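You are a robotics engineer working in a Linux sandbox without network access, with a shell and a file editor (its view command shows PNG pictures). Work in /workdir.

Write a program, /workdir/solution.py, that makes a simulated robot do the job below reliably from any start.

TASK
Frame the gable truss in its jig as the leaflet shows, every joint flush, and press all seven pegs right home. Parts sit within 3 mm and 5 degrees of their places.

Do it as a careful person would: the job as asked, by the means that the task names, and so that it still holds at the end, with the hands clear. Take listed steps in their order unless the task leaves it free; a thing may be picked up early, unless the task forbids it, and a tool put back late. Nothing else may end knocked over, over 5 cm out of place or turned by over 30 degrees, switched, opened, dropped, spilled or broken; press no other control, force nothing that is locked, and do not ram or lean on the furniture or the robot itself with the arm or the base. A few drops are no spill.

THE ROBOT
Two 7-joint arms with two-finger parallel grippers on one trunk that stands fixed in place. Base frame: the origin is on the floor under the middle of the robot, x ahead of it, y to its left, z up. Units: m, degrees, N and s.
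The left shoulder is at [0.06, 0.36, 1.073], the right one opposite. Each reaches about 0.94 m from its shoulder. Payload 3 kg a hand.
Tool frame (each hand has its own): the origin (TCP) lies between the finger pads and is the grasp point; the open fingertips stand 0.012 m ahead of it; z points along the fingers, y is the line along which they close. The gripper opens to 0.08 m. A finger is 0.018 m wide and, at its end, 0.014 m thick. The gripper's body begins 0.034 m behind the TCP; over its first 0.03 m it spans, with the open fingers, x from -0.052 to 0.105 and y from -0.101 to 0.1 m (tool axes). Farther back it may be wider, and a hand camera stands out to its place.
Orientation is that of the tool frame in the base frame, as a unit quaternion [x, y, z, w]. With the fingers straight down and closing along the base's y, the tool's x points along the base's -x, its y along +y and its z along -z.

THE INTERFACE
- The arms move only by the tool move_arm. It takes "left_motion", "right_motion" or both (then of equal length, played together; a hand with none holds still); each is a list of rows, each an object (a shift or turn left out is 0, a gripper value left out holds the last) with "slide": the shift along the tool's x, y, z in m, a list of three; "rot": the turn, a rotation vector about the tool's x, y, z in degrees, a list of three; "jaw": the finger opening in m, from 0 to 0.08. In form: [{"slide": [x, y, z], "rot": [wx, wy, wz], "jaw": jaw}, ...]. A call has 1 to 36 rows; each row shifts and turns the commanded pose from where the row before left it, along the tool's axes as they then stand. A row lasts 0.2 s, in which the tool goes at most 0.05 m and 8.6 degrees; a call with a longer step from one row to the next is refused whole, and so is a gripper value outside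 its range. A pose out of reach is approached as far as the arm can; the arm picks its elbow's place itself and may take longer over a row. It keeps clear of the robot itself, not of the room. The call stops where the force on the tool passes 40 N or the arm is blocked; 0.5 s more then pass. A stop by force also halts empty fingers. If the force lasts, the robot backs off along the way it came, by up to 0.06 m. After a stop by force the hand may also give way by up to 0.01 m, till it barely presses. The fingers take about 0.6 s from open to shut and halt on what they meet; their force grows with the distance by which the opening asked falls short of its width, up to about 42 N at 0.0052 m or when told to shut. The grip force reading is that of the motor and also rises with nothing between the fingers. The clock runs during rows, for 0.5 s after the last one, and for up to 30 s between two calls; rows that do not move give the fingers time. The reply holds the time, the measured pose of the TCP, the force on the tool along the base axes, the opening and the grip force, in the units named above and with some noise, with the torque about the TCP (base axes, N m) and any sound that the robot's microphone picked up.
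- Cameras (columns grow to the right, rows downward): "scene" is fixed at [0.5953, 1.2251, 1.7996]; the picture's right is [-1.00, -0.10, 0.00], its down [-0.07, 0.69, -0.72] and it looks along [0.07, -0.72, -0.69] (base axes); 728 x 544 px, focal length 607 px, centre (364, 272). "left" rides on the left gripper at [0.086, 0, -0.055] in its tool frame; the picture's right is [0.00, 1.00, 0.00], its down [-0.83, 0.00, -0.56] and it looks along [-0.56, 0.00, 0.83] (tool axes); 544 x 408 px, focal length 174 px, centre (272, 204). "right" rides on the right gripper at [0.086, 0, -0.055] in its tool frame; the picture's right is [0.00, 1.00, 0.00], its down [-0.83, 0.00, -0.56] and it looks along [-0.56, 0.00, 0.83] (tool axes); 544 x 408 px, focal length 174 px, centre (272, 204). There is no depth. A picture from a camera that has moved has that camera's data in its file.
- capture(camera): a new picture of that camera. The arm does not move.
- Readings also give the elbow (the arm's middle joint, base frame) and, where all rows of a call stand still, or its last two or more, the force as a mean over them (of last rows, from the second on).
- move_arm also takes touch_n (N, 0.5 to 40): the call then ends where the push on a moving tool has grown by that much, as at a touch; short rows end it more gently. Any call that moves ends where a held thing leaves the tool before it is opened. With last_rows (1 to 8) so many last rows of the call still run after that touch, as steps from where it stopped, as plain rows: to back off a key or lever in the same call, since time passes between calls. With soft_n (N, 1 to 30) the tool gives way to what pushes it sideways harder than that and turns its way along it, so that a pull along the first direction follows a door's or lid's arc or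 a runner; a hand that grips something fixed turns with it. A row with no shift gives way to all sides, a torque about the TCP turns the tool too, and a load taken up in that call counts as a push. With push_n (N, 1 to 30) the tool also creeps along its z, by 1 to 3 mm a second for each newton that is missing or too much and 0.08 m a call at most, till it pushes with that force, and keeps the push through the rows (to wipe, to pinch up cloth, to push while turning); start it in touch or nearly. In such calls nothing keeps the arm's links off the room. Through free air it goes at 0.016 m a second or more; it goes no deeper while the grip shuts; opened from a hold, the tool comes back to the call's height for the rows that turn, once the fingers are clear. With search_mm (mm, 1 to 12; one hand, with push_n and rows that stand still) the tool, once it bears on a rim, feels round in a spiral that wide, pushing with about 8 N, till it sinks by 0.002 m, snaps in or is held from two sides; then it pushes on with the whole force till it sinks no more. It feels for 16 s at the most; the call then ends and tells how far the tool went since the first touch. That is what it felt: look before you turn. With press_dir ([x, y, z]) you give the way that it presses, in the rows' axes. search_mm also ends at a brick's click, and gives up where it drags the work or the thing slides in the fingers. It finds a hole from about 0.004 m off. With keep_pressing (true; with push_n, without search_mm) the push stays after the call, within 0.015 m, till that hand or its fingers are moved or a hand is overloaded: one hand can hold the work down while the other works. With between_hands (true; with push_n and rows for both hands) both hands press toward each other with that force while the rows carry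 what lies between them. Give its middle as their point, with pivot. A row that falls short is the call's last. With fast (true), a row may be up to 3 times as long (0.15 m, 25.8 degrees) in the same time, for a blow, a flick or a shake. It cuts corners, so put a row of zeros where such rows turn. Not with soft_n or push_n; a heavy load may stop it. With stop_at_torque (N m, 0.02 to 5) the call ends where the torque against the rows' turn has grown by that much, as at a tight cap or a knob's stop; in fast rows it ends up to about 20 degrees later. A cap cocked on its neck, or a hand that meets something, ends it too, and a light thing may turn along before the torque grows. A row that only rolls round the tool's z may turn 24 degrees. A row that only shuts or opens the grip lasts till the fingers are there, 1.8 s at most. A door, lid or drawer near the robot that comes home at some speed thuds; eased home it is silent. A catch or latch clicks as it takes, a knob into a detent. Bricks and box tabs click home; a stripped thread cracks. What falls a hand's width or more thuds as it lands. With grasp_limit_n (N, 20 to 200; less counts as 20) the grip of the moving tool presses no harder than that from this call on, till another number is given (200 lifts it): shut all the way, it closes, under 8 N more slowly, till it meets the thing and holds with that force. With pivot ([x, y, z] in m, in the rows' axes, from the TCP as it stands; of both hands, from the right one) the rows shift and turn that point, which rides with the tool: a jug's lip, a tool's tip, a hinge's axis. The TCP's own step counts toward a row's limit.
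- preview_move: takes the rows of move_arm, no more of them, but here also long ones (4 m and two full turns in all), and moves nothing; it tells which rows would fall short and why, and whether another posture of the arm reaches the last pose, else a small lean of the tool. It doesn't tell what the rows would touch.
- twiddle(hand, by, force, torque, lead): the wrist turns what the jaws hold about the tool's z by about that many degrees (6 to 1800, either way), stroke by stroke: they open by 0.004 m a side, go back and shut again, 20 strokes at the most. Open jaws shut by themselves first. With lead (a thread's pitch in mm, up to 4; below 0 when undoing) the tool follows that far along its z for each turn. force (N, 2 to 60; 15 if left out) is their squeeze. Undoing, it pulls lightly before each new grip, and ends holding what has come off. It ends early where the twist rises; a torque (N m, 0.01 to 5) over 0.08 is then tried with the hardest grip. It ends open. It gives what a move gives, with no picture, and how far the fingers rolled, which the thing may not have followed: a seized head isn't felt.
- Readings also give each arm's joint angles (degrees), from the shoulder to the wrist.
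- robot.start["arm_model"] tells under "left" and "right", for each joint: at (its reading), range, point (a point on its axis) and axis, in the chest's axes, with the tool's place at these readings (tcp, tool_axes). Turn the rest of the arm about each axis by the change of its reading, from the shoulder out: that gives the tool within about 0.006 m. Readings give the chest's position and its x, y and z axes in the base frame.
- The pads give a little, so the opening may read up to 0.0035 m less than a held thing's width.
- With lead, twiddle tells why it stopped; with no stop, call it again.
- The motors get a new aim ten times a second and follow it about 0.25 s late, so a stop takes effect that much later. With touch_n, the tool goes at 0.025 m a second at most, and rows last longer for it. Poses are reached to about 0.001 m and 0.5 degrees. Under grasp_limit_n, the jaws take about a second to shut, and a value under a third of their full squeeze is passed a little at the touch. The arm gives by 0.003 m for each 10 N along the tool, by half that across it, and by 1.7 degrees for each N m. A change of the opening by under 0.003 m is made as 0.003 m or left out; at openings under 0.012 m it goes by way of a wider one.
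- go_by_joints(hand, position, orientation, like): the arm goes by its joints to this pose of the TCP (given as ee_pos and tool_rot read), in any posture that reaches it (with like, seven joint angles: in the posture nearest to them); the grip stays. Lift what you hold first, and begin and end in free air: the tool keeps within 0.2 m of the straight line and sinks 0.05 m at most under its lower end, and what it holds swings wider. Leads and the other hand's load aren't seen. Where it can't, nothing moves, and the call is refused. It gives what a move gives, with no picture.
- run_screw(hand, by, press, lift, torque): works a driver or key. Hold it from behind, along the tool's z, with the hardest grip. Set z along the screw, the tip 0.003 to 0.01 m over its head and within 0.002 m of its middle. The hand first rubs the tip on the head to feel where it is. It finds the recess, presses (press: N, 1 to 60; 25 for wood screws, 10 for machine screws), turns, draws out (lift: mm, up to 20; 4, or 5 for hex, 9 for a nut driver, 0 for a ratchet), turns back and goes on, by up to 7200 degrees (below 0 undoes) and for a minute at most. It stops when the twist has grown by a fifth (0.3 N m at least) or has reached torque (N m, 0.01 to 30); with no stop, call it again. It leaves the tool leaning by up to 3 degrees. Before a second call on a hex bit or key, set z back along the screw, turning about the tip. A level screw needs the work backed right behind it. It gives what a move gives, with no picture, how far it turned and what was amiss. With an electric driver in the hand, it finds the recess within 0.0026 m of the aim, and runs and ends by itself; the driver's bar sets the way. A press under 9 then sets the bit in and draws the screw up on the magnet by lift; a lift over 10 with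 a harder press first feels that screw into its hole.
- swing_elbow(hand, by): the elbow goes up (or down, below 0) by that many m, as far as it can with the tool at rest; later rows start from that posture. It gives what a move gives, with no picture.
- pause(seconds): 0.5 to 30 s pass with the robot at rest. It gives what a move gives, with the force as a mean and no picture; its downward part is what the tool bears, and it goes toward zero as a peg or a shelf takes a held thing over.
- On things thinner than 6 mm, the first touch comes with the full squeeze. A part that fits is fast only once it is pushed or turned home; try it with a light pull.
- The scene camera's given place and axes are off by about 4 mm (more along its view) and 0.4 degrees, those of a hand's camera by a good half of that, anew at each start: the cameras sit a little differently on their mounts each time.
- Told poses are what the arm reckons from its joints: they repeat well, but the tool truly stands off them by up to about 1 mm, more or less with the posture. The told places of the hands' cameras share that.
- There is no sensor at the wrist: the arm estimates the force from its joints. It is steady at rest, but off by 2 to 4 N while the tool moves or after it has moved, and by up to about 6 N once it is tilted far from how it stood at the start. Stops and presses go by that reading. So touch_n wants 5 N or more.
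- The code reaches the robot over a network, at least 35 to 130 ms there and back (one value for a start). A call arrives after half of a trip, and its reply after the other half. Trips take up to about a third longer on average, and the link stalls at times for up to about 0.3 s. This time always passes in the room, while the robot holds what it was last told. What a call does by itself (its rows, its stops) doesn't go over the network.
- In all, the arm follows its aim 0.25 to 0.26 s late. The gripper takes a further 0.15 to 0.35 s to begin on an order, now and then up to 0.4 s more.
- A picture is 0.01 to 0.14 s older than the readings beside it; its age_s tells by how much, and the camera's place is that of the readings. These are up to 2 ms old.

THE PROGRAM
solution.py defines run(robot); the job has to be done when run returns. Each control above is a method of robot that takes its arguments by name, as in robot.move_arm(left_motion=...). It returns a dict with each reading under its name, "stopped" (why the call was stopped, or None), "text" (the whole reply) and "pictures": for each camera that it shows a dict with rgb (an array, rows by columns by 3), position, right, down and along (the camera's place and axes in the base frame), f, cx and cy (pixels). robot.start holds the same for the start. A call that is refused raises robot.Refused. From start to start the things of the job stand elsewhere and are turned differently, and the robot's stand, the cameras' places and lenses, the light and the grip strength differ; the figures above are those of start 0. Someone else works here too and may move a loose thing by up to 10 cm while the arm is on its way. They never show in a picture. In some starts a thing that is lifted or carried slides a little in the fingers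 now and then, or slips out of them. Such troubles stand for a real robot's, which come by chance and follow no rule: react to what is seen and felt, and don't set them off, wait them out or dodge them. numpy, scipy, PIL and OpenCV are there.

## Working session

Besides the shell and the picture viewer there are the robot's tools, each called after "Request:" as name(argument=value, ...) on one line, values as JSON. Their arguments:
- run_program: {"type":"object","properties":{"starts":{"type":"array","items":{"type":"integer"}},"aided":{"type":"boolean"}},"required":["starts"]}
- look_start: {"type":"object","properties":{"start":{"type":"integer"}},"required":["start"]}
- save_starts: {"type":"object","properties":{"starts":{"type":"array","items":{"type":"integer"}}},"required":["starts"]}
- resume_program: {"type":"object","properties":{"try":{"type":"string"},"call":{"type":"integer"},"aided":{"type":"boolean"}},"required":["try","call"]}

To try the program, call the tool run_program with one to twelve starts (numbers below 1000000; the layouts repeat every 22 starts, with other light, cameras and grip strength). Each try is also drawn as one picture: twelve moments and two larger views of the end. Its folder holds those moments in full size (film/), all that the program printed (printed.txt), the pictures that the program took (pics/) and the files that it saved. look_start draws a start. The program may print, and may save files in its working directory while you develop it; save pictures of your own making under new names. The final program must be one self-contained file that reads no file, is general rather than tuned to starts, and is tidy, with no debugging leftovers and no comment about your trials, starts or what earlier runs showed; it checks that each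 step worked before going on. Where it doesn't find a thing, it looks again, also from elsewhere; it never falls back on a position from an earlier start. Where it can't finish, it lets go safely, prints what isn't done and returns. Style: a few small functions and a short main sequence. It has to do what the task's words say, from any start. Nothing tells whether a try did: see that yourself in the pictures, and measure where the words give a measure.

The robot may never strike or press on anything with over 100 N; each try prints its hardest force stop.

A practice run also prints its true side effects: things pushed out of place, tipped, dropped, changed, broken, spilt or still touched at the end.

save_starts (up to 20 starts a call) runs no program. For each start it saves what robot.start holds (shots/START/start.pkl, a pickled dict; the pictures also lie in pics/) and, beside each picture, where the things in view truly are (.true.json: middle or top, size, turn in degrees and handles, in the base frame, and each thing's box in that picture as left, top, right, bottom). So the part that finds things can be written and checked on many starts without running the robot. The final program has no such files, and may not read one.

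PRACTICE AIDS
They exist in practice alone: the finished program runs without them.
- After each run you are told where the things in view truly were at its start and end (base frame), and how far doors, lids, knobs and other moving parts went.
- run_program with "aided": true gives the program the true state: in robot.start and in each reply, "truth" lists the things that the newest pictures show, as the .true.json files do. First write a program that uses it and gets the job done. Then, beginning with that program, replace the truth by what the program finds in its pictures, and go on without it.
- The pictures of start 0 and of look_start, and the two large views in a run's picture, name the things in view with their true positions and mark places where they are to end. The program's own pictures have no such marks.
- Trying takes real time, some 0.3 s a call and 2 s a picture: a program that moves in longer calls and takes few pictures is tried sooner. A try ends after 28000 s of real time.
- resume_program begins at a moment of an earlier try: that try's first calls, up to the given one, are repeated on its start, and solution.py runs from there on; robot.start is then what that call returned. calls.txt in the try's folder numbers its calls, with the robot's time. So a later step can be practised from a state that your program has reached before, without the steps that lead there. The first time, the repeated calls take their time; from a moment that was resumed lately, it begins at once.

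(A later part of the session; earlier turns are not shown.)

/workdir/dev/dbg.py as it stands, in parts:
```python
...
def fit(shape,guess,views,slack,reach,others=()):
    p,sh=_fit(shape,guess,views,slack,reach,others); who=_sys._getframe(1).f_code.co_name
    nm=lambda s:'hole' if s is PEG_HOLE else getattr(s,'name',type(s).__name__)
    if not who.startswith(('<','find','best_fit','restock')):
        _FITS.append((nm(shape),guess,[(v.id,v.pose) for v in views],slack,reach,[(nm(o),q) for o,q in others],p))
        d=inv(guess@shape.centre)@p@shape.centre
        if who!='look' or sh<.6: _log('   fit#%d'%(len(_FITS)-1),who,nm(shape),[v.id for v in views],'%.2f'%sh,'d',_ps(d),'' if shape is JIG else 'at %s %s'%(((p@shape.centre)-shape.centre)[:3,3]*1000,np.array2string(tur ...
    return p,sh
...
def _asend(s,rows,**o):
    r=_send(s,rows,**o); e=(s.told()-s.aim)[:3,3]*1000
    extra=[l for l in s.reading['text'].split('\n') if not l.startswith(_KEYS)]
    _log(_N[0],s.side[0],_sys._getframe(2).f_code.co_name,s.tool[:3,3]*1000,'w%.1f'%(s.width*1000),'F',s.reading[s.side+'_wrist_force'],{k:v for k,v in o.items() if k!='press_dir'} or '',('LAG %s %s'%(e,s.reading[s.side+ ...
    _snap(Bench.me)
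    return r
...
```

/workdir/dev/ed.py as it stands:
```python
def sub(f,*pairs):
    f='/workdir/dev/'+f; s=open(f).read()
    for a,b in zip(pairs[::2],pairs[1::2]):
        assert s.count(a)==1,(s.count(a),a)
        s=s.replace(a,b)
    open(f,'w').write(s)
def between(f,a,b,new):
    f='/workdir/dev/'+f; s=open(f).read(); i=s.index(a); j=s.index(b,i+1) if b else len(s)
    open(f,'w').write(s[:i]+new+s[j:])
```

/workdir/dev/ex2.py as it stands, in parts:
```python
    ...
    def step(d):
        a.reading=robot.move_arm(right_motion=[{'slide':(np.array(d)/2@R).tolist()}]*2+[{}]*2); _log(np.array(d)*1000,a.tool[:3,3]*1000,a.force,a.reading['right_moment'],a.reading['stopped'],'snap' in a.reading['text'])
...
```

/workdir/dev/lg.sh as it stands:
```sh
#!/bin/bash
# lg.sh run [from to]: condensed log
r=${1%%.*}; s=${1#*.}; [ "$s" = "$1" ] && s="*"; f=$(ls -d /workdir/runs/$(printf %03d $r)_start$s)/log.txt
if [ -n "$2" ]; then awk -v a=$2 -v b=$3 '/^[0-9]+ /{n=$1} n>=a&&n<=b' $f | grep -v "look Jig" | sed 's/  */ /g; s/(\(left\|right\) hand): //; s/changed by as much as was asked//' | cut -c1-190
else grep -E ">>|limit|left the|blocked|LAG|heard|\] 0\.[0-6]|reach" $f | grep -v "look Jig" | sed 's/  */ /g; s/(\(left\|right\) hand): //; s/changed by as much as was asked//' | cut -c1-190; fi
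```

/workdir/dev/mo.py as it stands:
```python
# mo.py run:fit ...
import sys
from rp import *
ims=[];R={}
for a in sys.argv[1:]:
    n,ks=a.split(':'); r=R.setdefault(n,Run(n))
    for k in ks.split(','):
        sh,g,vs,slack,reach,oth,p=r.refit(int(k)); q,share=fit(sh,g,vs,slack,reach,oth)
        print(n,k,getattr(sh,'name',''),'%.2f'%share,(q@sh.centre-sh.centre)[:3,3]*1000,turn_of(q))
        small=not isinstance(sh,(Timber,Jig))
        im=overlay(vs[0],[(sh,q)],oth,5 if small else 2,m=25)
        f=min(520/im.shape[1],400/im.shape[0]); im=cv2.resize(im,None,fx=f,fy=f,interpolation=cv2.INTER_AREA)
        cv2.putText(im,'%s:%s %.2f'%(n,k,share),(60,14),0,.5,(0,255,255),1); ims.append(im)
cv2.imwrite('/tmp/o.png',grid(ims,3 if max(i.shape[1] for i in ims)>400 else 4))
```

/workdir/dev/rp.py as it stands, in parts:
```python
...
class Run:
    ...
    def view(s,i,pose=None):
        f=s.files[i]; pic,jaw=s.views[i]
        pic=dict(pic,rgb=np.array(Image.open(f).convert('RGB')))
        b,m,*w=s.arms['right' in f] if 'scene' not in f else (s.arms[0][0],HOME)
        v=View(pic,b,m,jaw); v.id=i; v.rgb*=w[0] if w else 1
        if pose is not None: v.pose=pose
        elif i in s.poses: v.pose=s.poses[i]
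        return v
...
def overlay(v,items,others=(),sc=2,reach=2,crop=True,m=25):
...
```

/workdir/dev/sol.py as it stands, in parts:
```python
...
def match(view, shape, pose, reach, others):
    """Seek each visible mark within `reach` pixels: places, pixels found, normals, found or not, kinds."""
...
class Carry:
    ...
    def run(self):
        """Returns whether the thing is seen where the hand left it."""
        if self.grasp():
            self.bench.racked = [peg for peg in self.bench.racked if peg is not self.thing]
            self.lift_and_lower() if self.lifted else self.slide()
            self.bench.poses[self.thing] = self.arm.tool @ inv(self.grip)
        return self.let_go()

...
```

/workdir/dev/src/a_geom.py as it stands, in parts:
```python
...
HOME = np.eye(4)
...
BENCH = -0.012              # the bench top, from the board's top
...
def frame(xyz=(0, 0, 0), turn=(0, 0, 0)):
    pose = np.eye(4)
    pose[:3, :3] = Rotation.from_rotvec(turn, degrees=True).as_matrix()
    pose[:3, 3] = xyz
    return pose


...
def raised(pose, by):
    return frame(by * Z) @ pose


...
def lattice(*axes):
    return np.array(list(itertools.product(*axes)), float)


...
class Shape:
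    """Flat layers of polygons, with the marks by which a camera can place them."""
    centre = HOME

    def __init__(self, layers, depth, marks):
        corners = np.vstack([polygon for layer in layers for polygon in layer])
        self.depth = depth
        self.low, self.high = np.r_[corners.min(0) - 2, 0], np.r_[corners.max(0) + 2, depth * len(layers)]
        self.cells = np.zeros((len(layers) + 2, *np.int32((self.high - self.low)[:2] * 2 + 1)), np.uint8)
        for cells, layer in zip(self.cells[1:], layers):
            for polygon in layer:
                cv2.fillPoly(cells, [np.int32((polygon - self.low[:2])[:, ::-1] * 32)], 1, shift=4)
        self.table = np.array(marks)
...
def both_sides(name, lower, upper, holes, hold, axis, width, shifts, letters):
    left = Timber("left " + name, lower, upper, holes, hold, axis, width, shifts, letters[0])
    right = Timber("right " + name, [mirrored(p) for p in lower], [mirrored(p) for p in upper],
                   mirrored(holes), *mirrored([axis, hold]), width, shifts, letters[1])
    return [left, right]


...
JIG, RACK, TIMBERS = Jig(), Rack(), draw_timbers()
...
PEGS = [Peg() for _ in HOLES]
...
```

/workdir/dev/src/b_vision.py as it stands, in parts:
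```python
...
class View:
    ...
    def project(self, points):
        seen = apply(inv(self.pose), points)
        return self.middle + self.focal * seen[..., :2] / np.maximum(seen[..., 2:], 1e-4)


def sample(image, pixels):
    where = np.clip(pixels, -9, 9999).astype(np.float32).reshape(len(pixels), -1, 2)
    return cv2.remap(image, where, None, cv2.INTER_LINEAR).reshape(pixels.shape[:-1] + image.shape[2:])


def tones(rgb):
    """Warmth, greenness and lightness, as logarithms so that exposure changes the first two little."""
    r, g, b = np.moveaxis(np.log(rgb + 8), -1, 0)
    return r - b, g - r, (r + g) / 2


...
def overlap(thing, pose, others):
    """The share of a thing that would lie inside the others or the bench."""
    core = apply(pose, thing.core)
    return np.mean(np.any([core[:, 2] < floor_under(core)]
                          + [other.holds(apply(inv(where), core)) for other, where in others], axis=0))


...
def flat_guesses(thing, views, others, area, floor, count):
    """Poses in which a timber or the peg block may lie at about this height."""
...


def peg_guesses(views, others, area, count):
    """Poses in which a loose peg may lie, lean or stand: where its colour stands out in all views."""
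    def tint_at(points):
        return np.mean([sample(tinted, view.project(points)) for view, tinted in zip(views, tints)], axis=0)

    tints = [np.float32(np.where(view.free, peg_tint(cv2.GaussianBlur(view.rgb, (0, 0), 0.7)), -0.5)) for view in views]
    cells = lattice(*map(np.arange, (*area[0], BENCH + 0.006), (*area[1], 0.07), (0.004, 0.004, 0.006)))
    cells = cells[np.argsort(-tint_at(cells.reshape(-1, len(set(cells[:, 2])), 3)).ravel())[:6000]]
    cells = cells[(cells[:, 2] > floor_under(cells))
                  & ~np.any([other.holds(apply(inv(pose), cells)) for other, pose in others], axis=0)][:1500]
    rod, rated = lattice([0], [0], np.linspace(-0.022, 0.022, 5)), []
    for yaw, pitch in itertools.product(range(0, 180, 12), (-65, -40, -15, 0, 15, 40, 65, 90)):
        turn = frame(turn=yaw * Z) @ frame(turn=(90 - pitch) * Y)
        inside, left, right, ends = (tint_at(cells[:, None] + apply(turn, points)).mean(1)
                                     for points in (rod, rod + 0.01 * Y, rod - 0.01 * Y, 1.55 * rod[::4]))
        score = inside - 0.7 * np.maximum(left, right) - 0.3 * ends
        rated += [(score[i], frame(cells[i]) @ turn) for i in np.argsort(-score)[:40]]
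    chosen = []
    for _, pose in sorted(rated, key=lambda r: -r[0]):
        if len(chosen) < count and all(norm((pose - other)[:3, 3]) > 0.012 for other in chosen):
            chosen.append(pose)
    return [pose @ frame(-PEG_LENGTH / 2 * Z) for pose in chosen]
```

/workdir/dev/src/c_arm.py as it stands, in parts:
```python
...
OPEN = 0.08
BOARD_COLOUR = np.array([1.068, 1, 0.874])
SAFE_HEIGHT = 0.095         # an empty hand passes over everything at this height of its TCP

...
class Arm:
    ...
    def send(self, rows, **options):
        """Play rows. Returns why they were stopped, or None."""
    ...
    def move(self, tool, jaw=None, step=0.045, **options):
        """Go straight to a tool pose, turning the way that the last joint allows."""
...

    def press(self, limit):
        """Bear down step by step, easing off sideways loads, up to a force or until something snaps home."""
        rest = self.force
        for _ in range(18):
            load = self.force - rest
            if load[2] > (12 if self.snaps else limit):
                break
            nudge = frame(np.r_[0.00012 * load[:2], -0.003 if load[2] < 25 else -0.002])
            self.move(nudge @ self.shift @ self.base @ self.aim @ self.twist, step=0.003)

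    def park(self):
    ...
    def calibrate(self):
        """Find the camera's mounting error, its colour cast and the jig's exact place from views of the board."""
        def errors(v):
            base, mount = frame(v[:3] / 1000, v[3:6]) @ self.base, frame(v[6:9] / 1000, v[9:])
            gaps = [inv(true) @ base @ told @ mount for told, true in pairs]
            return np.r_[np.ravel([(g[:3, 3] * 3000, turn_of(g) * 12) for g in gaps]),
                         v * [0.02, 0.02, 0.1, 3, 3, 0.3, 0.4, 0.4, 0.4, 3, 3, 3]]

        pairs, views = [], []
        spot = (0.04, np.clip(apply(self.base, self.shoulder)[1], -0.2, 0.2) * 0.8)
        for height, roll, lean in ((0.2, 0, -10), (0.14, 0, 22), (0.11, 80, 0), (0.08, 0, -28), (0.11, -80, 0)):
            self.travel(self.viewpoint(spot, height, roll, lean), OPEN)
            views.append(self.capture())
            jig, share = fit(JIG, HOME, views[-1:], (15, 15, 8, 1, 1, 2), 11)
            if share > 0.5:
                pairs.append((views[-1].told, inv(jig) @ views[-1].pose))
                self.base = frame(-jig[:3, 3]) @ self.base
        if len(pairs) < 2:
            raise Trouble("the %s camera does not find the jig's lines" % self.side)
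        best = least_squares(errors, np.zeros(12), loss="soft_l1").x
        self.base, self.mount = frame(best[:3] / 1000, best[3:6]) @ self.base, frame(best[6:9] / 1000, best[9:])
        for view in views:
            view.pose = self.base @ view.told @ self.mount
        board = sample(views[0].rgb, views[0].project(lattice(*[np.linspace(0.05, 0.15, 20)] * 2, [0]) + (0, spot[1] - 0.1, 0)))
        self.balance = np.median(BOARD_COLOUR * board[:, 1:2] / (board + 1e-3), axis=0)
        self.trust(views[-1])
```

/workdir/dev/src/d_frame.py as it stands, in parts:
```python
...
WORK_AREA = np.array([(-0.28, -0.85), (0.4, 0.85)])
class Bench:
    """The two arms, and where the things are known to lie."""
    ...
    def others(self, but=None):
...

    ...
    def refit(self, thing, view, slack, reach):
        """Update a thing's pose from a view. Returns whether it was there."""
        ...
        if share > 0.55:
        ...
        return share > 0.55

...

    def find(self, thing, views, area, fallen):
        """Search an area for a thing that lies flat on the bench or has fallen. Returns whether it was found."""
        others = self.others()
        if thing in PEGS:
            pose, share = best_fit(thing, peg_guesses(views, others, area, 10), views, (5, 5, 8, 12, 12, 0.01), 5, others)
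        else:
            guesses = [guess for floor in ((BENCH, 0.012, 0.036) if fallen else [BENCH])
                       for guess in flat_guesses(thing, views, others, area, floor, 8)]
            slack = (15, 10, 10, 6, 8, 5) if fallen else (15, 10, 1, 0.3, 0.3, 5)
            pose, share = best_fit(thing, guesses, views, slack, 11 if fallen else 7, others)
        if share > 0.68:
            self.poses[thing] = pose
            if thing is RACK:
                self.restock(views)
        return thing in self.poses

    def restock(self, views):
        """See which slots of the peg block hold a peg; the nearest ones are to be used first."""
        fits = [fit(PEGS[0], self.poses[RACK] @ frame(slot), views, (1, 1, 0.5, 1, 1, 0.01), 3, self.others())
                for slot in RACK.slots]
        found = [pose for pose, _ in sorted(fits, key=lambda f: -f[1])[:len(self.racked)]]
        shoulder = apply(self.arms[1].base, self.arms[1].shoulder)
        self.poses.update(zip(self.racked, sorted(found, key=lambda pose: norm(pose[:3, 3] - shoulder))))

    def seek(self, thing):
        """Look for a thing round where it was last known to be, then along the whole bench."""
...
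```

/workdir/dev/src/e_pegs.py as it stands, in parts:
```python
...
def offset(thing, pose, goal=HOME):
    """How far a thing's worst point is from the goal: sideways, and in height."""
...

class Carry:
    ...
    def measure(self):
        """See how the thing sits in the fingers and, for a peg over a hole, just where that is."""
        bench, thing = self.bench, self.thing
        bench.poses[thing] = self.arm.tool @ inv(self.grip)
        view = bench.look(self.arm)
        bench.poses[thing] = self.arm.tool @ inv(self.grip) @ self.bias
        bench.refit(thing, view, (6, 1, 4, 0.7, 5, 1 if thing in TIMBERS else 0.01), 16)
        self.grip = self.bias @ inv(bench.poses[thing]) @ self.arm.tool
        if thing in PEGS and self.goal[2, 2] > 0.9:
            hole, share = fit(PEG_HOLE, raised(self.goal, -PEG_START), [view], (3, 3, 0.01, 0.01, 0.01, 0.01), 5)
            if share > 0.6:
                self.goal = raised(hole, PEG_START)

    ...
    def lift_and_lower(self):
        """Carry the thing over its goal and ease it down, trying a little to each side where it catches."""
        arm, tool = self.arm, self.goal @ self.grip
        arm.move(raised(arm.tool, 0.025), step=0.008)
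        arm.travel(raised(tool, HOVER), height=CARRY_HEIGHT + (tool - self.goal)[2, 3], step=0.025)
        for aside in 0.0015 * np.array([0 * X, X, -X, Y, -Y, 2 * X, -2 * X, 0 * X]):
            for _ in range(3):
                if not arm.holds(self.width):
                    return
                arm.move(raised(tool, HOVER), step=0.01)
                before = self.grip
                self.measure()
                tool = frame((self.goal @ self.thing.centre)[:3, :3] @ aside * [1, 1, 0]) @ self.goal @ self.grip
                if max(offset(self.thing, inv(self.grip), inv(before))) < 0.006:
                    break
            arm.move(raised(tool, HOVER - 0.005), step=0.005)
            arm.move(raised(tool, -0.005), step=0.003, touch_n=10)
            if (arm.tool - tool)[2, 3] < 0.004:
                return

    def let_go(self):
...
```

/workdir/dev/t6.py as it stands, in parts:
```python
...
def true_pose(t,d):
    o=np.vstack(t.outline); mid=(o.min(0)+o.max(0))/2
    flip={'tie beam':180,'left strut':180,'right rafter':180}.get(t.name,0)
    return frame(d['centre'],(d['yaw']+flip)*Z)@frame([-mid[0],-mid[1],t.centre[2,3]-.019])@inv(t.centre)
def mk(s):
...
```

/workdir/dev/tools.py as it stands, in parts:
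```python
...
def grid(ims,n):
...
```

```bash
cd /workdir/dev; ./lg.sh 15.7 195 278 | cut -c1-135 | grep -vE "travel|set_jaw" | sed 's/lift_and_lower/ll/; s/refit //; s/right rafter//' | tail -n 75; grep -n "peg block" ../runs/015_start7/log.txt; ./lg.sh 15.7 288 330 | cut -c1-150
```

```text
196 l ll [ 71.8 164.3 73.8] w37.8 F [-0.5, 1.6, -2.3] 
197 l ll [ 72.7 164.3 28.4] w37.8 F [-1.5, 0.0, 5.0] {'touch_n': 10} LAG [ 0.7 -0.1 4.2] [6.5, 50.5, -3.3, 86.4, 3.8, 43.0,
198 l let_go [ 72.6 164.2 28.3] w44.1 F [0.5, 0.1, -1.0] 
199 l let_go [ 71.8 164. 101.3] w44.1 F [-1.4, 1.2, -1.1] 
 fit#85 left rafter [200] 1.00 d [-0.3 0.2 0.7] [0.07 0.09 0.04] at [ 0.6 0.3 -0.1] [ 0.2 -0.14 0.21]
>> place_timber ('left rafter', array([1.5, 0.4]))
>> plan_carry ('', 'right', '[-15. 0. -0.] lean 0 y+1', '[0. 0. 0.] [0. 0. 0.]', True)
 fit#87  [205] 1.00 d [0.2 1.2 0.1] [-0.06 0.3 0.05] at [ -1.8 -244.4 -11.7] [ -0.37 -0.19 125.69]
206 r grasp [ 85.5 -408.9 54.8] w53.8 F [1.5, -1.6, -1.1] 
207 r grasp [ 85.8 -408.7 17.1] w53.8 F [1.6, -0.7, 0.5] {'touch_n': 10} 
208 r close_on [ 85.8 -408.8 17.1] w37.8 F [1.7, 0.3, 2.4] 
 fit#89  [209] 1.00 d [ 0. -0.2 0.2] [ 0.06 -0.63 -0.25] at [ -0.7 -244. -11. ] [ 0.22 0.35 125.58]
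210 r ll [ 85.9 -408.9 41.3] w37.8 F [1.4, -0.8, -3.1] 
214 r ll [ 63.1 -176.1 77.5] w37.8 F [2.6, 0.8, -2.2] 
 fit#91  [215] 0.82 d [ 2.4 0.1 -1.5] [ 0. 0.12 -0.07] at [ 1.7 1.9 47.6] [-0.6 0.3 0.24]
216 r ll [ 61.7 -178.3 74.4] w37.8 F [2.2, -0.8, -3.1] 
217 r ll [ 62. -178.2 40.9] w37.8 F [0.7, -0.3, -0.3] {'touch_n': 10} STOP row 19  
218 r ll [ 61.2 -178.4 79.3] w37.8 F [1.2, -0.4, -5.4] 
 fit#93  [219] 1.00 d [-1.8 0.4 2.1] [ 0.02 -3.68 0.2 ] at [-2.2 -1.6 51.9] [ 2.66 -2.3 0.26]
220 r ll [ 62.8 -175.5 77.2] w37.8 F [1.5, 0.2, -3.5] 
 fit#95  [221] 1.00 d [ 0. 0.1 -0. ] [0.04 0. 0.04] at [ 0.3 0.9 49. ] [-0.18 0.22 -0.23]
222 r ll [ 64. -175.8 74.3] w37.8 F [0.5, -0.7, -2.2] 
223 r ll [ 65.3 -175.4 47.2] w37.8 F [2.3, 0.0, 0.1] {'touch_n': 10} STOP row 17  
224 r ll [ 63.7 -176.3 78. ] w37.8 F [1.2, -0.6, -2.9] 
 fit#97  [225] 0.79 d [ 1.1 -0.3 -0.8] [-0. 0.14 -0.17] at [ 1.6 1.9 48.7] [-0.58 0.26 -0.34]
226 r ll [ 60.8 -179.3 74.1] w37.8 F [2.4, -1.0, -2.8] 
227 r ll [ 61.1 -178.9 46.8] w37.8 F [1.5, 0.7, 0.4] {'touch_n': 10} STOP row 16  
228 r ll [ 60.5 -179.3 78.9] w37.8 F [1.4, -0.1, -2.2] 
 fit#99  [229] 1.00 d [-1.1 0.3 1. ] [ 0. -0.75 0.17] at [-2.5 -2.7 50.7] [ 0.19 -0.34 0.23]
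230 r ll [ 61.9 -175.7 73.1] w37.8 F [-0.1, -0.4, -2.8] 
231 r ll [ 62.6 -176. 46.9] w37.8 F [1.6, -1.0, -0.2] {'touch_n': 10} STOP row 17  
232 r ll [ 61.3 -175.3 77.5] w37.8 F [1.9, 0.3, -3.2] 
 fit#101  [233] 0.75 d [ 1.1 -0.3 -0.7] [-0.01 -0.27 -0.17] at [-0.9 2.5 48.5] [ 0.18 -0.23 0.05]
234 r ll [ 63. -178.7 74.1] w37.8 F [0.1, -0.8, -1.1] 
235 r ll [ 63.4 -178.5 46.1] w37.8 F [1.6, -0.2, -2.5] {'touch_n': 10} STOP row 17  
236 r ll [ 63. -179.1 79.2] w37.8 F [1.1, -1.5, -2.0] 
 fit#103  [237] 1.00 d [-1.2 0.3 1.6] [-0.01 -2.74 0.14] at [ 0.1 -2.2 51.6] [ 1.95 -1.68 0.02]
238 r ll [ 64.1 -175. 78.2] w37.8 F [0.4, -0.7, -2.2] 
 fit#105  [239] 1.00 d [0. 0. 0.] [-0.03 -0.01 0.01] at [ 1.2 1.5 50. ] [-0.36 0.23 0. ]
240 r ll [ 65.7 -174.1 73.6] w37.8 F [1.2, -0.6, -3.7] 
241 r ll [ 65.4 -173.8 47.2] w37.8 F [0.6, -0.9, 0.9] {'touch_n': 10} STOP row 16  
242 r ll [ 64.4 -175. 78.1] w37.8 F [1.3, 0.8, -3.8] 
 fit#107  [243] 1.00 d [-0. 0. 0.2] [-0. -0.47 0. ] at [ 1.2 1.8 49.8] [-0.19 -0.03 -0.23]
244 r ll [ 60.6 -179.8 73.6] w37.8 F [0.5, 0.3, -1.1] 
245 r ll [ 62.9 -179.2 46.8] w37.8 F [-0.6, -0.4, -1.0] {'touch_n': 10} STOP row 18  
246 r ll [ 59.5 -179.5 77.8] w37.8 F [0.5, -0.4, -1.2] 
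 fit#109  [247] 1.00 d [0. 0. 0.2] [-0.05 -0.78 0.02] at [-3.5 -2.6 49.8] [ 0.37 -0.31 0.22]
248 r ll [ 62.6 -177.1 73.3] w37.8 F [-0.1, 1.1, -2.3] 
249 r ll [ 63.9 -177.6 37.6] w37.8 F [1.1, -1.0, -1.2] {'touch_n': 10} STOP row 20  
250 r let_go [ 62.9 -178. 37.4] w44.1 F [2.6, -2.6, 0.1] 
251 r let_go [ 63.2 -177.4 104.9] w44.1 F [-0.1, -0.2, -1.8] 
 fit#111  [252] 0.99 d [ 0.6 -0.2 -0.3] [-0.01 -1.87 -0.35] at [ 1.3 -0.4 9.2] [ 1.45 -1.4 -0.21]
>> plan_carry ('', 'right', '[-15. 0. -0.] lean 0 y+1', '[0. 0. 0.] [0. 0. 0.]', True)
 fit#113  [255] 1.00 d [-0.5 0.2 1. ] [ 0.03 -0.59 0.05] at [ 0.8 -0.7 10.2] [ 1.94 -1.74 -0.15]
256 r grasp [ 64.3 -176. 64.7] w53.8 F [-0.4, 0.3, -2.8] 
257 r grasp [ 63.2 -176.6 37.3] w53.8 F [1.6, -0.7, -2.2] {'touch_n': 10} 
258 r close_on [ 63.3 -176.6 37.5] w37.8 F [3.7, -1.6, -0.4] 
 fit#115  [259] 1.00 d [ 0.6 0.5 -9.9] [0.1 2.36 0.27] at [0.6 0.4 0.1] [ 0.08 -0.15 0.3 ]
260 r ll [ 63.1 -176.8 62.2] w37.8 F [2.0, -1.7, -3.9] 
263 r ll [ 63.2 -176.2 78.5] w37.8 F [1.0, -0.4, -4.1] 
 fit#117  [264] 1.00 d [-0.4 0.5 -9.9] [0.03 2.22 0.36] at [-0. 0.6 40.7] [-2.13 1.47 0.39]
265 r ll [ 63.1 -175.6 88.2] w37.8 F [2.6, 0.0, -1.7] 
 fit#119  [266] 0.89 d [ 1.1 -0.2 -0.5] [ 0.09 0.14 -0.06] at [ 1. 2. 50.1] [-0.54 0.33 -0.16]
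267 r ll [ 62.4 -177.5 82.8] w37.8 F [-0.8, -1.2, -2.6] 
268 r ll [ 63.3 -177.2 46.5] w37.8 F [1.2, -1.3, 1.0] {'touch_n': 10} STOP row 21  
269 r ll [ 62.6 -177.6 88. ] w37.8 F [3.1, 0.1, -3.5] 
 fit#121  [270] 1.00 d [-1. 0.2 1.5] [-0.02 -2.95 -0.06] at [ 0.3 -0.4 51.7] [ 1.98 -1.85 -0.24]
271 r ll [ 64.5 -175. 87.2] w37.8 F [2.1, -1.6, -1.7] 
 fit#123  [272] 0.96 d [0. 0. 0.] [-0.02 -0.04 0.03] at [ 1.3 1.6 50.1] [-0.43 0.26 0.28]
273 r ll [ 64.3 -175.2 82.1] w37.8 F [2.8, -2.2, -3.8] 
274 r ll [ 64.1 -175.2 37.7] w37.8 F [-0.4, -1.9, 2.4] {'touch_n': 10} STOP row 25  
275 r let_go [ 63.7 -175.3 37.6] w43.7 F [2.2, -1.2, -2.4] 
276 r let_go [ 63.9 -175.7 104.7] w43.7 F [1.1, -1.3, -1.9] 
 fit#125  [277] 1.00 d [ 0.4 -0.1 -0.6] [-0. 0.11 -0.25] at [ 0.8 1.1 -0.1] [-0.06 0.17 -0.13]
>> place_timber ('', array([1.5, 0.7]))
39:>> best_fit ('peg block', [15, 17, 19, 34, 36, 38], 0.63, '[ -60.4 -502.8  -11.8] [ -0.17   0.12 -92.24]')
335:>> best_fit ('peg block', [279, 281, 285, 287], 0.72, '[ -58.8 -503.6  -12.8] [ -0.08  -0.22 -91.93]')
288 r travel [-123.5 -522.4 95.4] w28.1 F [3.0, -0.3, -1.0] 
289 r travel [-123.4 -522.4 76.3] w28.1 F [0.3, 0.3, 1.1] 
 fit#131 refit peg [290] 0.88 d [-0.4 -1. -0.7] [-0.05 0. -0. ] at [-123.9 -522.8 -5.5] [-0.06 -0.27 -0.46]
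291 r grasp [-124. -523.2 71.9] w28.1 F [1.0, 0.0, -0.9] 
292 r grasp [-123.7 -524.2 44.9] w28.1 F [2.4, -1.5, -0.9] {'touch_n': 10} 
293 r close_on [-123.7 -524.2 44.9] w10.9 F [2.4, -1.5, -1.0] 
294 r lift_and_lower [-123.7 -523.8 69.7] w10.9 F [2.1, -0.7, -2.1] 
295 r travel [-124.1 -523.2 114.4] w10.9 F [1.6, -1.4, -1.5] 
296 r travel [ 0.1 -259.3 122.5] w10.9 F [1.2, -1.4, -1.6] 
297 r lift_and_lower [ 0.3 -260.6 125.9] w10.9 F [1.5, -1.0, -2.1] 
 fit#133 refit peg [298] 1.00 d [ 1.7 -0.1 -1.4] [-0.04 -0.27 0. ] at [ 2.1 -260.3 74.9] [-0.39 -0.15 15.03]
 fit#134 measure hole [298] 1.00 d [ 0.8 0.4 -0. ] [-0. 0. 0.] at [ 0.7 -259.4 -0. ] [-0. 0. 15.]
299 r lift_and_lower [ -1.8 -259.6 121. ] w10.9 F [1.7, -0.5, 0.3] 
300 r lift_and_lower [ -0.9 -259.5 71.1] w10.9 F [3.2, -0.1, -1.3] {'touch_n': 10} 
301 r let_go [ -0.9 -259.5 71.1] w17.9 F [2.9, 0.0, -1.1] 
302 r let_go [ -0.6 -259.3 104.5] w17.9 F [1.0, -0.1, -2.4] 
 fit#136 refit peg [303] 0.92 d [-1.3 0.1 -6.6] [-0.54 -0.02 -0.01] at [ -0.5 -259.4 13.1] [-0.92 -0.24 15.02]
>> plan_carry ('peg', 'left', '[0. 0. 0.] lean 6 y+1', '[ 0. 260. 25.] [0. 0. 0.]', True)
304 r travel [-211.1 -691.7 241.5] w80.0 F [3.4, -0.6, -0.7] 
305 l travel [ -0.9 -258.9 89.6] w27.7 F [0.3, 0.9, 0.1] 
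 fit#138 refit peg [306] 0.89 d [ 0.3 0.2 -0.1] [ 0.17 -0.01 0. ] at [ -0.1 -259.4 13. ] [ -0.57 -0.7 -38.13]
307 l grasp [ 0.4 -259.7 90.3] w27.7 F [-0.8, 0.7, 0.5] 
308 l grasp [ 0.2 -259.7 63.3] w27.7 F [0.2, 0.4, -0.1] {'touch_n': 10} 
309 l close_on [ 0.1 -259.8 63.3] w10.9 F [-0.1, 1.0, -0.1] 
310 l lift_and_lower [ 0.2 -260.2 88.3] w10.9 F [0.4, 1.3, -0.6] 
311 l travel [ 0.5 -261.1 113.8] w10.9 F [0.3, 1.1, 0.0] 
312 l travel [ -0.3 260.4 128. ] w10.9 F [-0.4, 0.6, -0.5] 
313 l lift_and_lower [ -0.4 260.5 124.8] w10.9 F [-0.2, 0.8, -1.6] 
 fit#140 refit peg [314] 1.00 d [ 1.6 -0.1 0.1] [ 0.18 -0.37 -0. ] at [ 1. 260.4 75.3] [ 0.68 -0.18 -0.14]
 fit#141 measure hole [314] 1.00 d [-0.4 0.1 -0. ] [-0. 0. 0.] at [ -0.4 260.1 -0. ] [-0. 0. 0.]
315 l lift_and_lower [ -2.2 260.2 119.4] w10.9 F [0.4, 0.8, -0.1] 
316 l lift_and_lower [ -2. 260.7 85.5] w10.9 F [-0.5, 0.1, -0.4] {'touch_n': 10} STOP row 20  
317 l lift_and_lower [ -2.1 259.2 125.3] w10.9 F [0.1, 2.0, -0.4] 
 fit#143 refit peg [318] 1.00 d [ 1.3 -0.1 -0.4] [ 0.04 -1.32 -0. ] at [ 0.3 259.1 74.7] [ 0.05 -1.25 -0.17]
 fit#144 measure hole [318] 1.00 d [-0.5 -0.1 -0. ] [0. 0. 0.] at [ -0.9 260. -0. ] [0. 0. 0.]
319 l lift_and_lower [ -2.2 260.1 120.2] w10.9 F [0.0, 1.4, -1.1] 
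320 l lift_and_lower [ -2.2 260. 69.7] w10.9 F [-1.3, 0.9, -2.0] {'touch_n': 10} 
321 l let_go [ -2. 260. 70.5] w17.9 F [-0.6, 0.2, 0.5] 
322 l let_go [ -2. 259.8 105.4] w17.9 F [1.5, 2.0, -0.8] 
 fit#146 refit peg [323] 0.97 d [-1.4 0. -8.3] [-0. -0.01 -0. ] at [ -0.8 259.9 11. ] [ 0.28 0.23 -0.17]
>> plan_carry ('peg', 'left', '[0. 0. 0.] lean 0 y+1', '[ 0. 260. 25.] [0. 0. 0.]', True)
324 l travel [ -0.6 259.8 103. ] w0.0 F [-0.1, 0.8, 0.8] 
325 l press_peg [ 0.7 259.8 78.8] w0.0 F [-0.1, 0.3, 5.8] {'touch_n': 8} LAG [ 0.7 -0.2 2.8] [0.5, 34.2, -5.1, 107.7, 4.2, 38.1, -7.3] 
326 l press [ 0.6 259.8 75.1] w0.0 F [-0.4, 1.7, 4.6] 
327 l press [ 0.8 260.3 72.7] w0.0 F [0.3, 0.9, 3.8] 
328 l press [ 0.7 260. 71.6] w0.0 F [0.2, 0.0, 7.5] LAG [ 0.1 -0.1 2.5] [0.4, 35.0, -5.0, 107.6, 4.3, 37.2, -7.4] 
329 l press [ 1.2 260.2 71.2] w0.0 F [-0.5, 0.6, 12.0] LAG [0.6 0.2 5.1] [0.3, 35.1, -5.0, 107.6, 4.3, 37.1, -7.5] 
330 l press [ 2.2 260.2 70.7] w0.0 F [-0.9, 0.5, 16.0] LAG [1.6 0.1 7.6] [0.3, 35.3, -5.0, 107.3, 4.3, 37.1, -7.5] 
```

```bash
cd /workdir/dev; cat > st.py <<'E'
# st.py RUN... : one line a run: carries with their descents
import sys,glob,re
for a in sys.argv[1:]:
  r=a.split('.')
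  for d in sorted(glob.glob('/workdir/runs/%03d_start%s'%(int(r[0]),(r+['*'])[1])),key=lambda d:int(d.split('start')[1])):
    out=''
    for l in open(d+'/log.txt'):
        m=re.match(r">> plan_carry \('([a-z ]+)', '(.)",l); n=re.match(r'\d+',l)
        if n: call=n[0]
        if m: out+=' '+''.join(w[0] for w in m[1].split()).upper()+m[2]+('S' if 'False' in l else '')
        elif l.startswith('>> plan_carry'): out+=' NOPLAN'
        elif ('lift_and_lower' in l or ' lower ' in l) and 'touch_n' in l: out+='.'
        elif re.search(r' (rub|wiggle) ',l): out+='~'
        elif 'left the tool' in l: out+='(LOST@%s)'%call
        elif l.startswith('>> best_fit') and int(call)>40: out+='(seek%s@%s)'%(re.search(r'\], ([\d.]+),',l)[1],call)
        elif 'refit' in l and float(re.search(r'\] ([\d.]+) d',l)[1])<=.55: out+='(miss#%s)'%re.search(r'#(\d+)',l)[1]
        elif l.startswith('>> press_peg'): out+='!'
        if 'thud' in l: out+='(thud)'
        if 'limit' in l or 'blocked' in l: out+='(FORCE@%s)'%call
    print(d.split('/')[-1],call,out)
E
python3 st.py 15.2 15.7; python3 mo.py 15.7:91,97,101,95
```

```text
015_start2 386  TBl. KPlS KPl. LSl(miss#39)(seek0.97@98) LSl. RSr. RSl. LRl. RRr. Pl. Pl! Pl. Pl! Pl. Pl! Pl. Pl! Pl. Pl! Pl. Pl! Pr. Pr!
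015_start7 541  TBl. KPl. KPl. LSl(LOST@104)(seek0.97@113) LSl. RSr. RSl. LRlS LRl. RRr........ RRr..(seek0.72@286) Pr. Pl.. Pl! Pl. Pl! Pr.. Pl. Pl! Pr. Pl! Pr.. Pl. Pl! Pr. Pl! Pr. Pr!
15.7 91 right rafter 0.82 [ 1.7  1.9 47.6] [-0.6  0.3  0.2]
15.7 97 right rafter 0.79 [ 1.6  1.9 48.7] [-0.6  0.3 -0.3]
15.7 101 right rafter 0.75 [-0.9  2.5 48.5] [ 0.2 -0.2  0. ]
15.7 95 right rafter 1.00 [ 0.3  0.9 49. ] [-0.2  0.2 -0.2]
```

View /tmp/o.png

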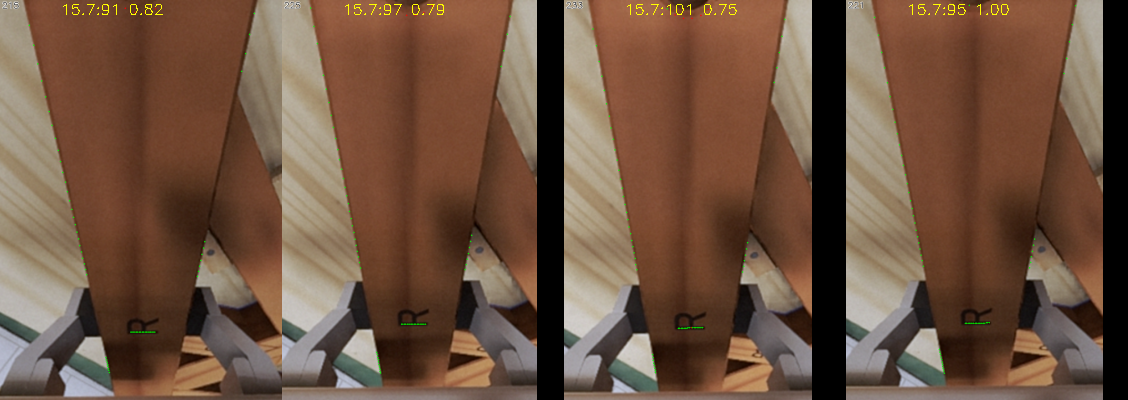

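```bash
cd /workdir/dev; grep -hE "fit#.*(beam|post|strut|rafter)" ../runs/014_start1/log.txt | awk '{print}' | sed 's/  */ /g' | awk -F'd \\[' '{split($2,a,/[] ]+/); n=0; for(i in a){if(i<=4 && (a[i]+0>4||a[i]+0<-4))n=1}; if(n)print}' | cut -c1-130 | head
python3 - <<'E'
from ed import *
sub('src/c_arm.py','''        board = sample(views[0].rgb, views[0].project(lattice(*[np.linspace(0.05, 0.15, 20)] * 2, [0]) + (0, spot[1] - 0.1, 0)))
        self.balance = np.median(BOARD_COLOUR * board[:, 1:2] / (board + 1e-3), axis=0)
''','''        self.balance = colour_balance(views[0])
''','BOARD_COLOUR = np.array([1.068, 1, 0.874])\n','',
'''    def press(self, limit):''','''    def nudge(self, by, step=0.003, **options):
        return self.move(frame(by) @ self.shift @ self.base @ self.aim @ self.twist, step=step, **options)

    def rub(self):
        """Circle in a small spiral while bearing down more and more, so that a caught part slips in."""
        t = np.linspace(0, 1, 31)
        spiral = np.c_[0.0024 * t * np.cos(19 * t), 0.0024 * t * np.sin(19 * t), -0.003 * t ** 0.5] @ self.aim[:3, :3]
        self.aim = self.aim @ frame(spiral[-1])
        self.send([{"slide": step.tolist()} for step in np.diff(spiral, axis=0)], touch_n=14)

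    def press(self, limit):''','''            nudge = frame(np.r_[0.00012 * load[:2], -0.003 if load[2] < 25 else -0.002])
            self.move(nudge @ self.shift @ self.base @ self.aim @ self.twist, step=0.003)
''','''            self.nudge(np.r_[0.00012 * load[:2], -0.003 if load[2] < 25 else -0.002])
''')
sub('src/b_vision.py','''def tones(rgb):''','''def colour_balance(view):
    """Gains that take the colour cast out of a view of the bare board, whose colour pales with the light."""
    pixels = view.project(lattice(np.arange(-0.08, 0.24, 0.01), np.arange(-0.3, 0.3, 0.01), [0]))
    board = sample(view.rgb, pixels[sample(view.free, pixels) > 0]) + 1
    board = board[board[:, 0] <= max(250, np.percentile(board[:, 0], 20))]
    green = board[:, 1:2]
    return np.median([1.068, 1, 0.874] * green * (green / 210) ** [-0.2, 0, 0.25] / board, axis=0)


def tones(rgb):''','''def peg_guesses(''','''def peg_guesses(''')
open('src/b_vision.py','a').write('''

def search(thing, views, others, area, fallen):
    """The best match in an area for a thing that lies flat on the bench or may have fallen, as (pose, share)."""
    if thing in PEGS:
        return best_fit(thing, peg_guesses(views, others, area, 10), views, (5, 5, 8, 12, 12, 0.01), 5, others)
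    if fallen:
        guesses = [guess for floor in (BENCH, 0.012, 0.036) for guess in flat_guesses(thing, views, others, area, floor, 8)]
        return best_fit(thing, guesses, views, (15, 10, 10, 6, 8, 5), 11, others)
    return best_fit(thing, flat_guesses(thing, views, others, area, BENCH, 8), views, (15, 10, 1, 0.3, 0.3, 5), 7, others)
''')
sub('src/a_geom.py','''    centre = HOME

''','''    centre, twin = HOME, None

''','''    return [left, right]''','''    left.twin, right.twin = right, left
    return [left, right]''')
between('src/d_frame.py','    def find(','    def restock','''    def find(self, thing, views, area, fallen):
        """Search an area for a thing, without taking its mirror image for it. Returns whether it was found."""
        pose, share = search(thing, views, self.others(), area, fallen)
        if share < 0.68:
            return False
        if thing.twin:
            rival, rival_share = search(thing.twin, views, self.others(), area, fallen)
            if rival_share > share and overlap(thing, pose, [(thing.twin, rival)]) > 0.4:
                return False
        self.poses[thing] = pose
        if thing is RACK:
            self.restock(views)
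        return True

''')
open('src/d_frame.py','a').write('''    for thing in TIMBERS + [RACK]:
        if thing not in bench.poses:
            bench.seek(thing)
''')
sub('src/e_pegs.py','''        bench.poses[thing] = self.arm.tool @ inv(self.grip) @ self.bias
        bench.refit(thing, view, (6, 1, 4, 0.7, 5, 1 if thing in TIMBERS else 0.01), 16)
''','''        bench.poses[thing] = self.arm.tool @ inv(self.grip) @ self.bias
        (fast, fast_share), (slid, slid_share) = (
            fit(thing, bench.poses[thing], [view], (along, 1, down, 0.7, 5, 1 if thing in TIMBERS else 0.01), reach, bench.others(thing))
            for along, down, reach in ((1, 0.05, 7), (6, 4, 16)))
        if max(fast_share, slid_share) > 0.55:
            bench.poses[thing] = slid if slid_share > fast_share + 0.08 else fast
''','''            arm.move(raised(tool, -0.005), step=0.003, touch_n=10)
            if (arm.tool - tool)[2, 3] < 0.004:
                return
''','''            for rubs in range(3):
                if rubs:
                    arm.rub()
                arm.nudge(((tool - arm.tool)[2, 3] - 0.005) * Z, touch_n=10)
                if (arm.tool - tool)[2, 3] < 0.004:
                    return
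''','[0 * X, X, -X, Y, -Y, 2 * X, -2 * X, 0 * X]','[0 * X, X, -X, Y, -Y, 0 * X]')
sub('dbg.py',"who.startswith(('<','find','best_fit','restock'))","(who if who[0]!='<' else _sys._getframe(2).f_code.co_name).startswith(('<','find','best_fit','restock'))",
"_sys._getframe(2).f_code.co_name,s.tool","next(f for f in (_sys._getframe(i).f_code.co_name for i in range(1,6)) if f not in ('move','nudge','set_jaw')),s.tool")
E
./build.sh dbg.py
cat > t18.py <<'E'
from rp import *
import t6,time,sys,sol
ims=[]
bf=sol.best_fit
def best_fit(*a):
    o=bf(*a); print('%.2f'%o[1],end=' '); best_fit.o=o; return o
sol.best_fit=best_fit
for n in sys.argv[1:]:
    r=Run(n); ids=sorted(r.files); r.arms=[list(a[:2]) for a in r.arms]
    bal=[colour_balance(r.view(ids[k])) for k in (8,0)]; print(n,np.round(np.array(bal)*100).tolist())
    r.arms=[a+[w] for a,w in zip(r.arms,bal)]
    vs=[r.view(i) for i in ids[5:8]+ids[13:16]]
    b0,J,th=t6.mk(int(n.split('.')[1])%22); b=Bench(b0.robot); b.arms=b0.arms; base=r.arms[0][0]
    for t in sorted(TIMBERS,key=lambda t:-len(t.core))+[RACK]:
        ok=b.find(t,vs,WORK_AREA,False)
        if t is RACK:
            print('rack',ok); ims+=[cv2.resize(overlay(v,[(RACK,best_fit.o[0])],[o for o in b.others(RACK) if o[0] in TIMBERS],3),(400,400)) for v in vs[:3]]
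        else: print(t.name,ok and np.round(np.array(offset(t,b.poses[t],base@t6.true_pose(t,th[t.name])))*1000),end='; ')
cv2.imwrite('/tmp/o.png',grid(ims,6 if len(ims)>6 else 3))
E
python3 t18.py 15.0 15.18 15.2 15.7
```

```text
 fit#12 refit tie beam [26] 0.98 d [-0.2 -0.3 -1.5] [-0.36 -0.57 -0.05] at [-152. -5.7 -13.2] [0.59 0.34 0.13]
 fit#16 refit tie beam [38] 0.97 d [ 0.3 0. -1.2] [ 0.76 -0.66 0.04] at [-151.9 -5.5 -13.2] [0.6 0.03 0.14]
 fit#18 refit tie beam [41] 0.98 d [-0.5 0.1 0.4] [-0.01 0.37 -0.05] at [-152. -6. -12.8] [0.23 0.02 0.09]
 fit#20 refit tie beam [47] 0.91 d [ 5.2 -0.1 -0.9] [-0.06 0.58 0.02] at [ 0.1 5.1 48.9] [-0.51 0.1 0.03]
 fit#22 refit tie beam [50] 0.31 d [0.1 0.3 0.1] [-0.04 0.03 -0.07] at [-0.1 0.5 22.9] [-0.14 0.14 0.04]
 fit#24 refit tie beam [54] 0.24 d [ 1.6 0.2 -0.1] [-0.03 0.86 -0.02] at [-0.5 1.1 22.9] [-0.56 -0.09 0. ]
 fit#26 refit tie beam [58] 0.41 d [2.6 0.4 0.2] [-0.01 1.07 -0.12] at [-0.8 2.8 23. ] [-0.77 -0.07 -0.01]
 fit#28 refit tie beam [62] 0.32 d [2.4 0.5 0.1] [-0. 1.11 -0.13] at [-1.2 1.8 23.6] [-0.81 -0.06 -0.02]
 fit#30 refit tie beam [66] 0.32 d [2.7 0.4 0.2] [ 0.02 1.2 -0.13] at [-0.8 2.5 22.8] [-0.9 -0.04 -0.02]
 fit#32 refit tie beam [70] 0.26 d [2.9 0.4 0.7] [ 0.01 1.28 -0.13] at [-1.3 3.3 23.2] [-0.98 -0.05 -0.02]
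15.0 [[101.0, 100.0, 101.0], [98.0, 100.0, 102.0]]
0.90 tie beam [2. 1.]; 0.86 0.94 right rafter [5. 1.]; 0.94 0.66 left rafter [2. 2.]; 0.93 king post [3. 3.]; 0.96 0.95 left strut [2. 3.]; 0.95 0.64 right strut [3. 1.]; 0.73 rack True
15.18 [[99.0, 100.0, 101.0], [98.0, 100.0, 103.0]]
0.99 tie beam [2. 1.]; 0.98 0.89 right rafter [1. 1.]; 0.89 0.70 left rafter [2. 2.]; 0.98 king post [2. 1.]; 0.99 0.99 left strut [3. 1.]; 0.99 0.72 right strut [1. 1.]; 0.59 rack False
15.2 [[103.0, 100.0, 100.0], [99.0, 100.0, 105.0]]
0.99 tie beam [2. 0.]; 0.91 0.88 right rafter [4. 1.]; 0.88 0.71 left rafter [2. 1.]; 0.97 king post [4. 2.]; 0.96 0.93 left strut [3. 1.]; 0.93 0.56 right strut [2. 1.]; 0.82 rack True
15.7 [[102.0, 100.0, 104.0], [94.0, 100.0, 106.0]]
0.99 tie beam [3. 1.]; 0.85 0.92 right rafter [1. 1.]; 0.92 0.63 left rafter [1. 1.]; 0.97 king post [2. 2.]; 0.98 0.95 left strut [2. 2.]; 0.95 0.60 right strut [1. 2.]; 0.66 rack False
```

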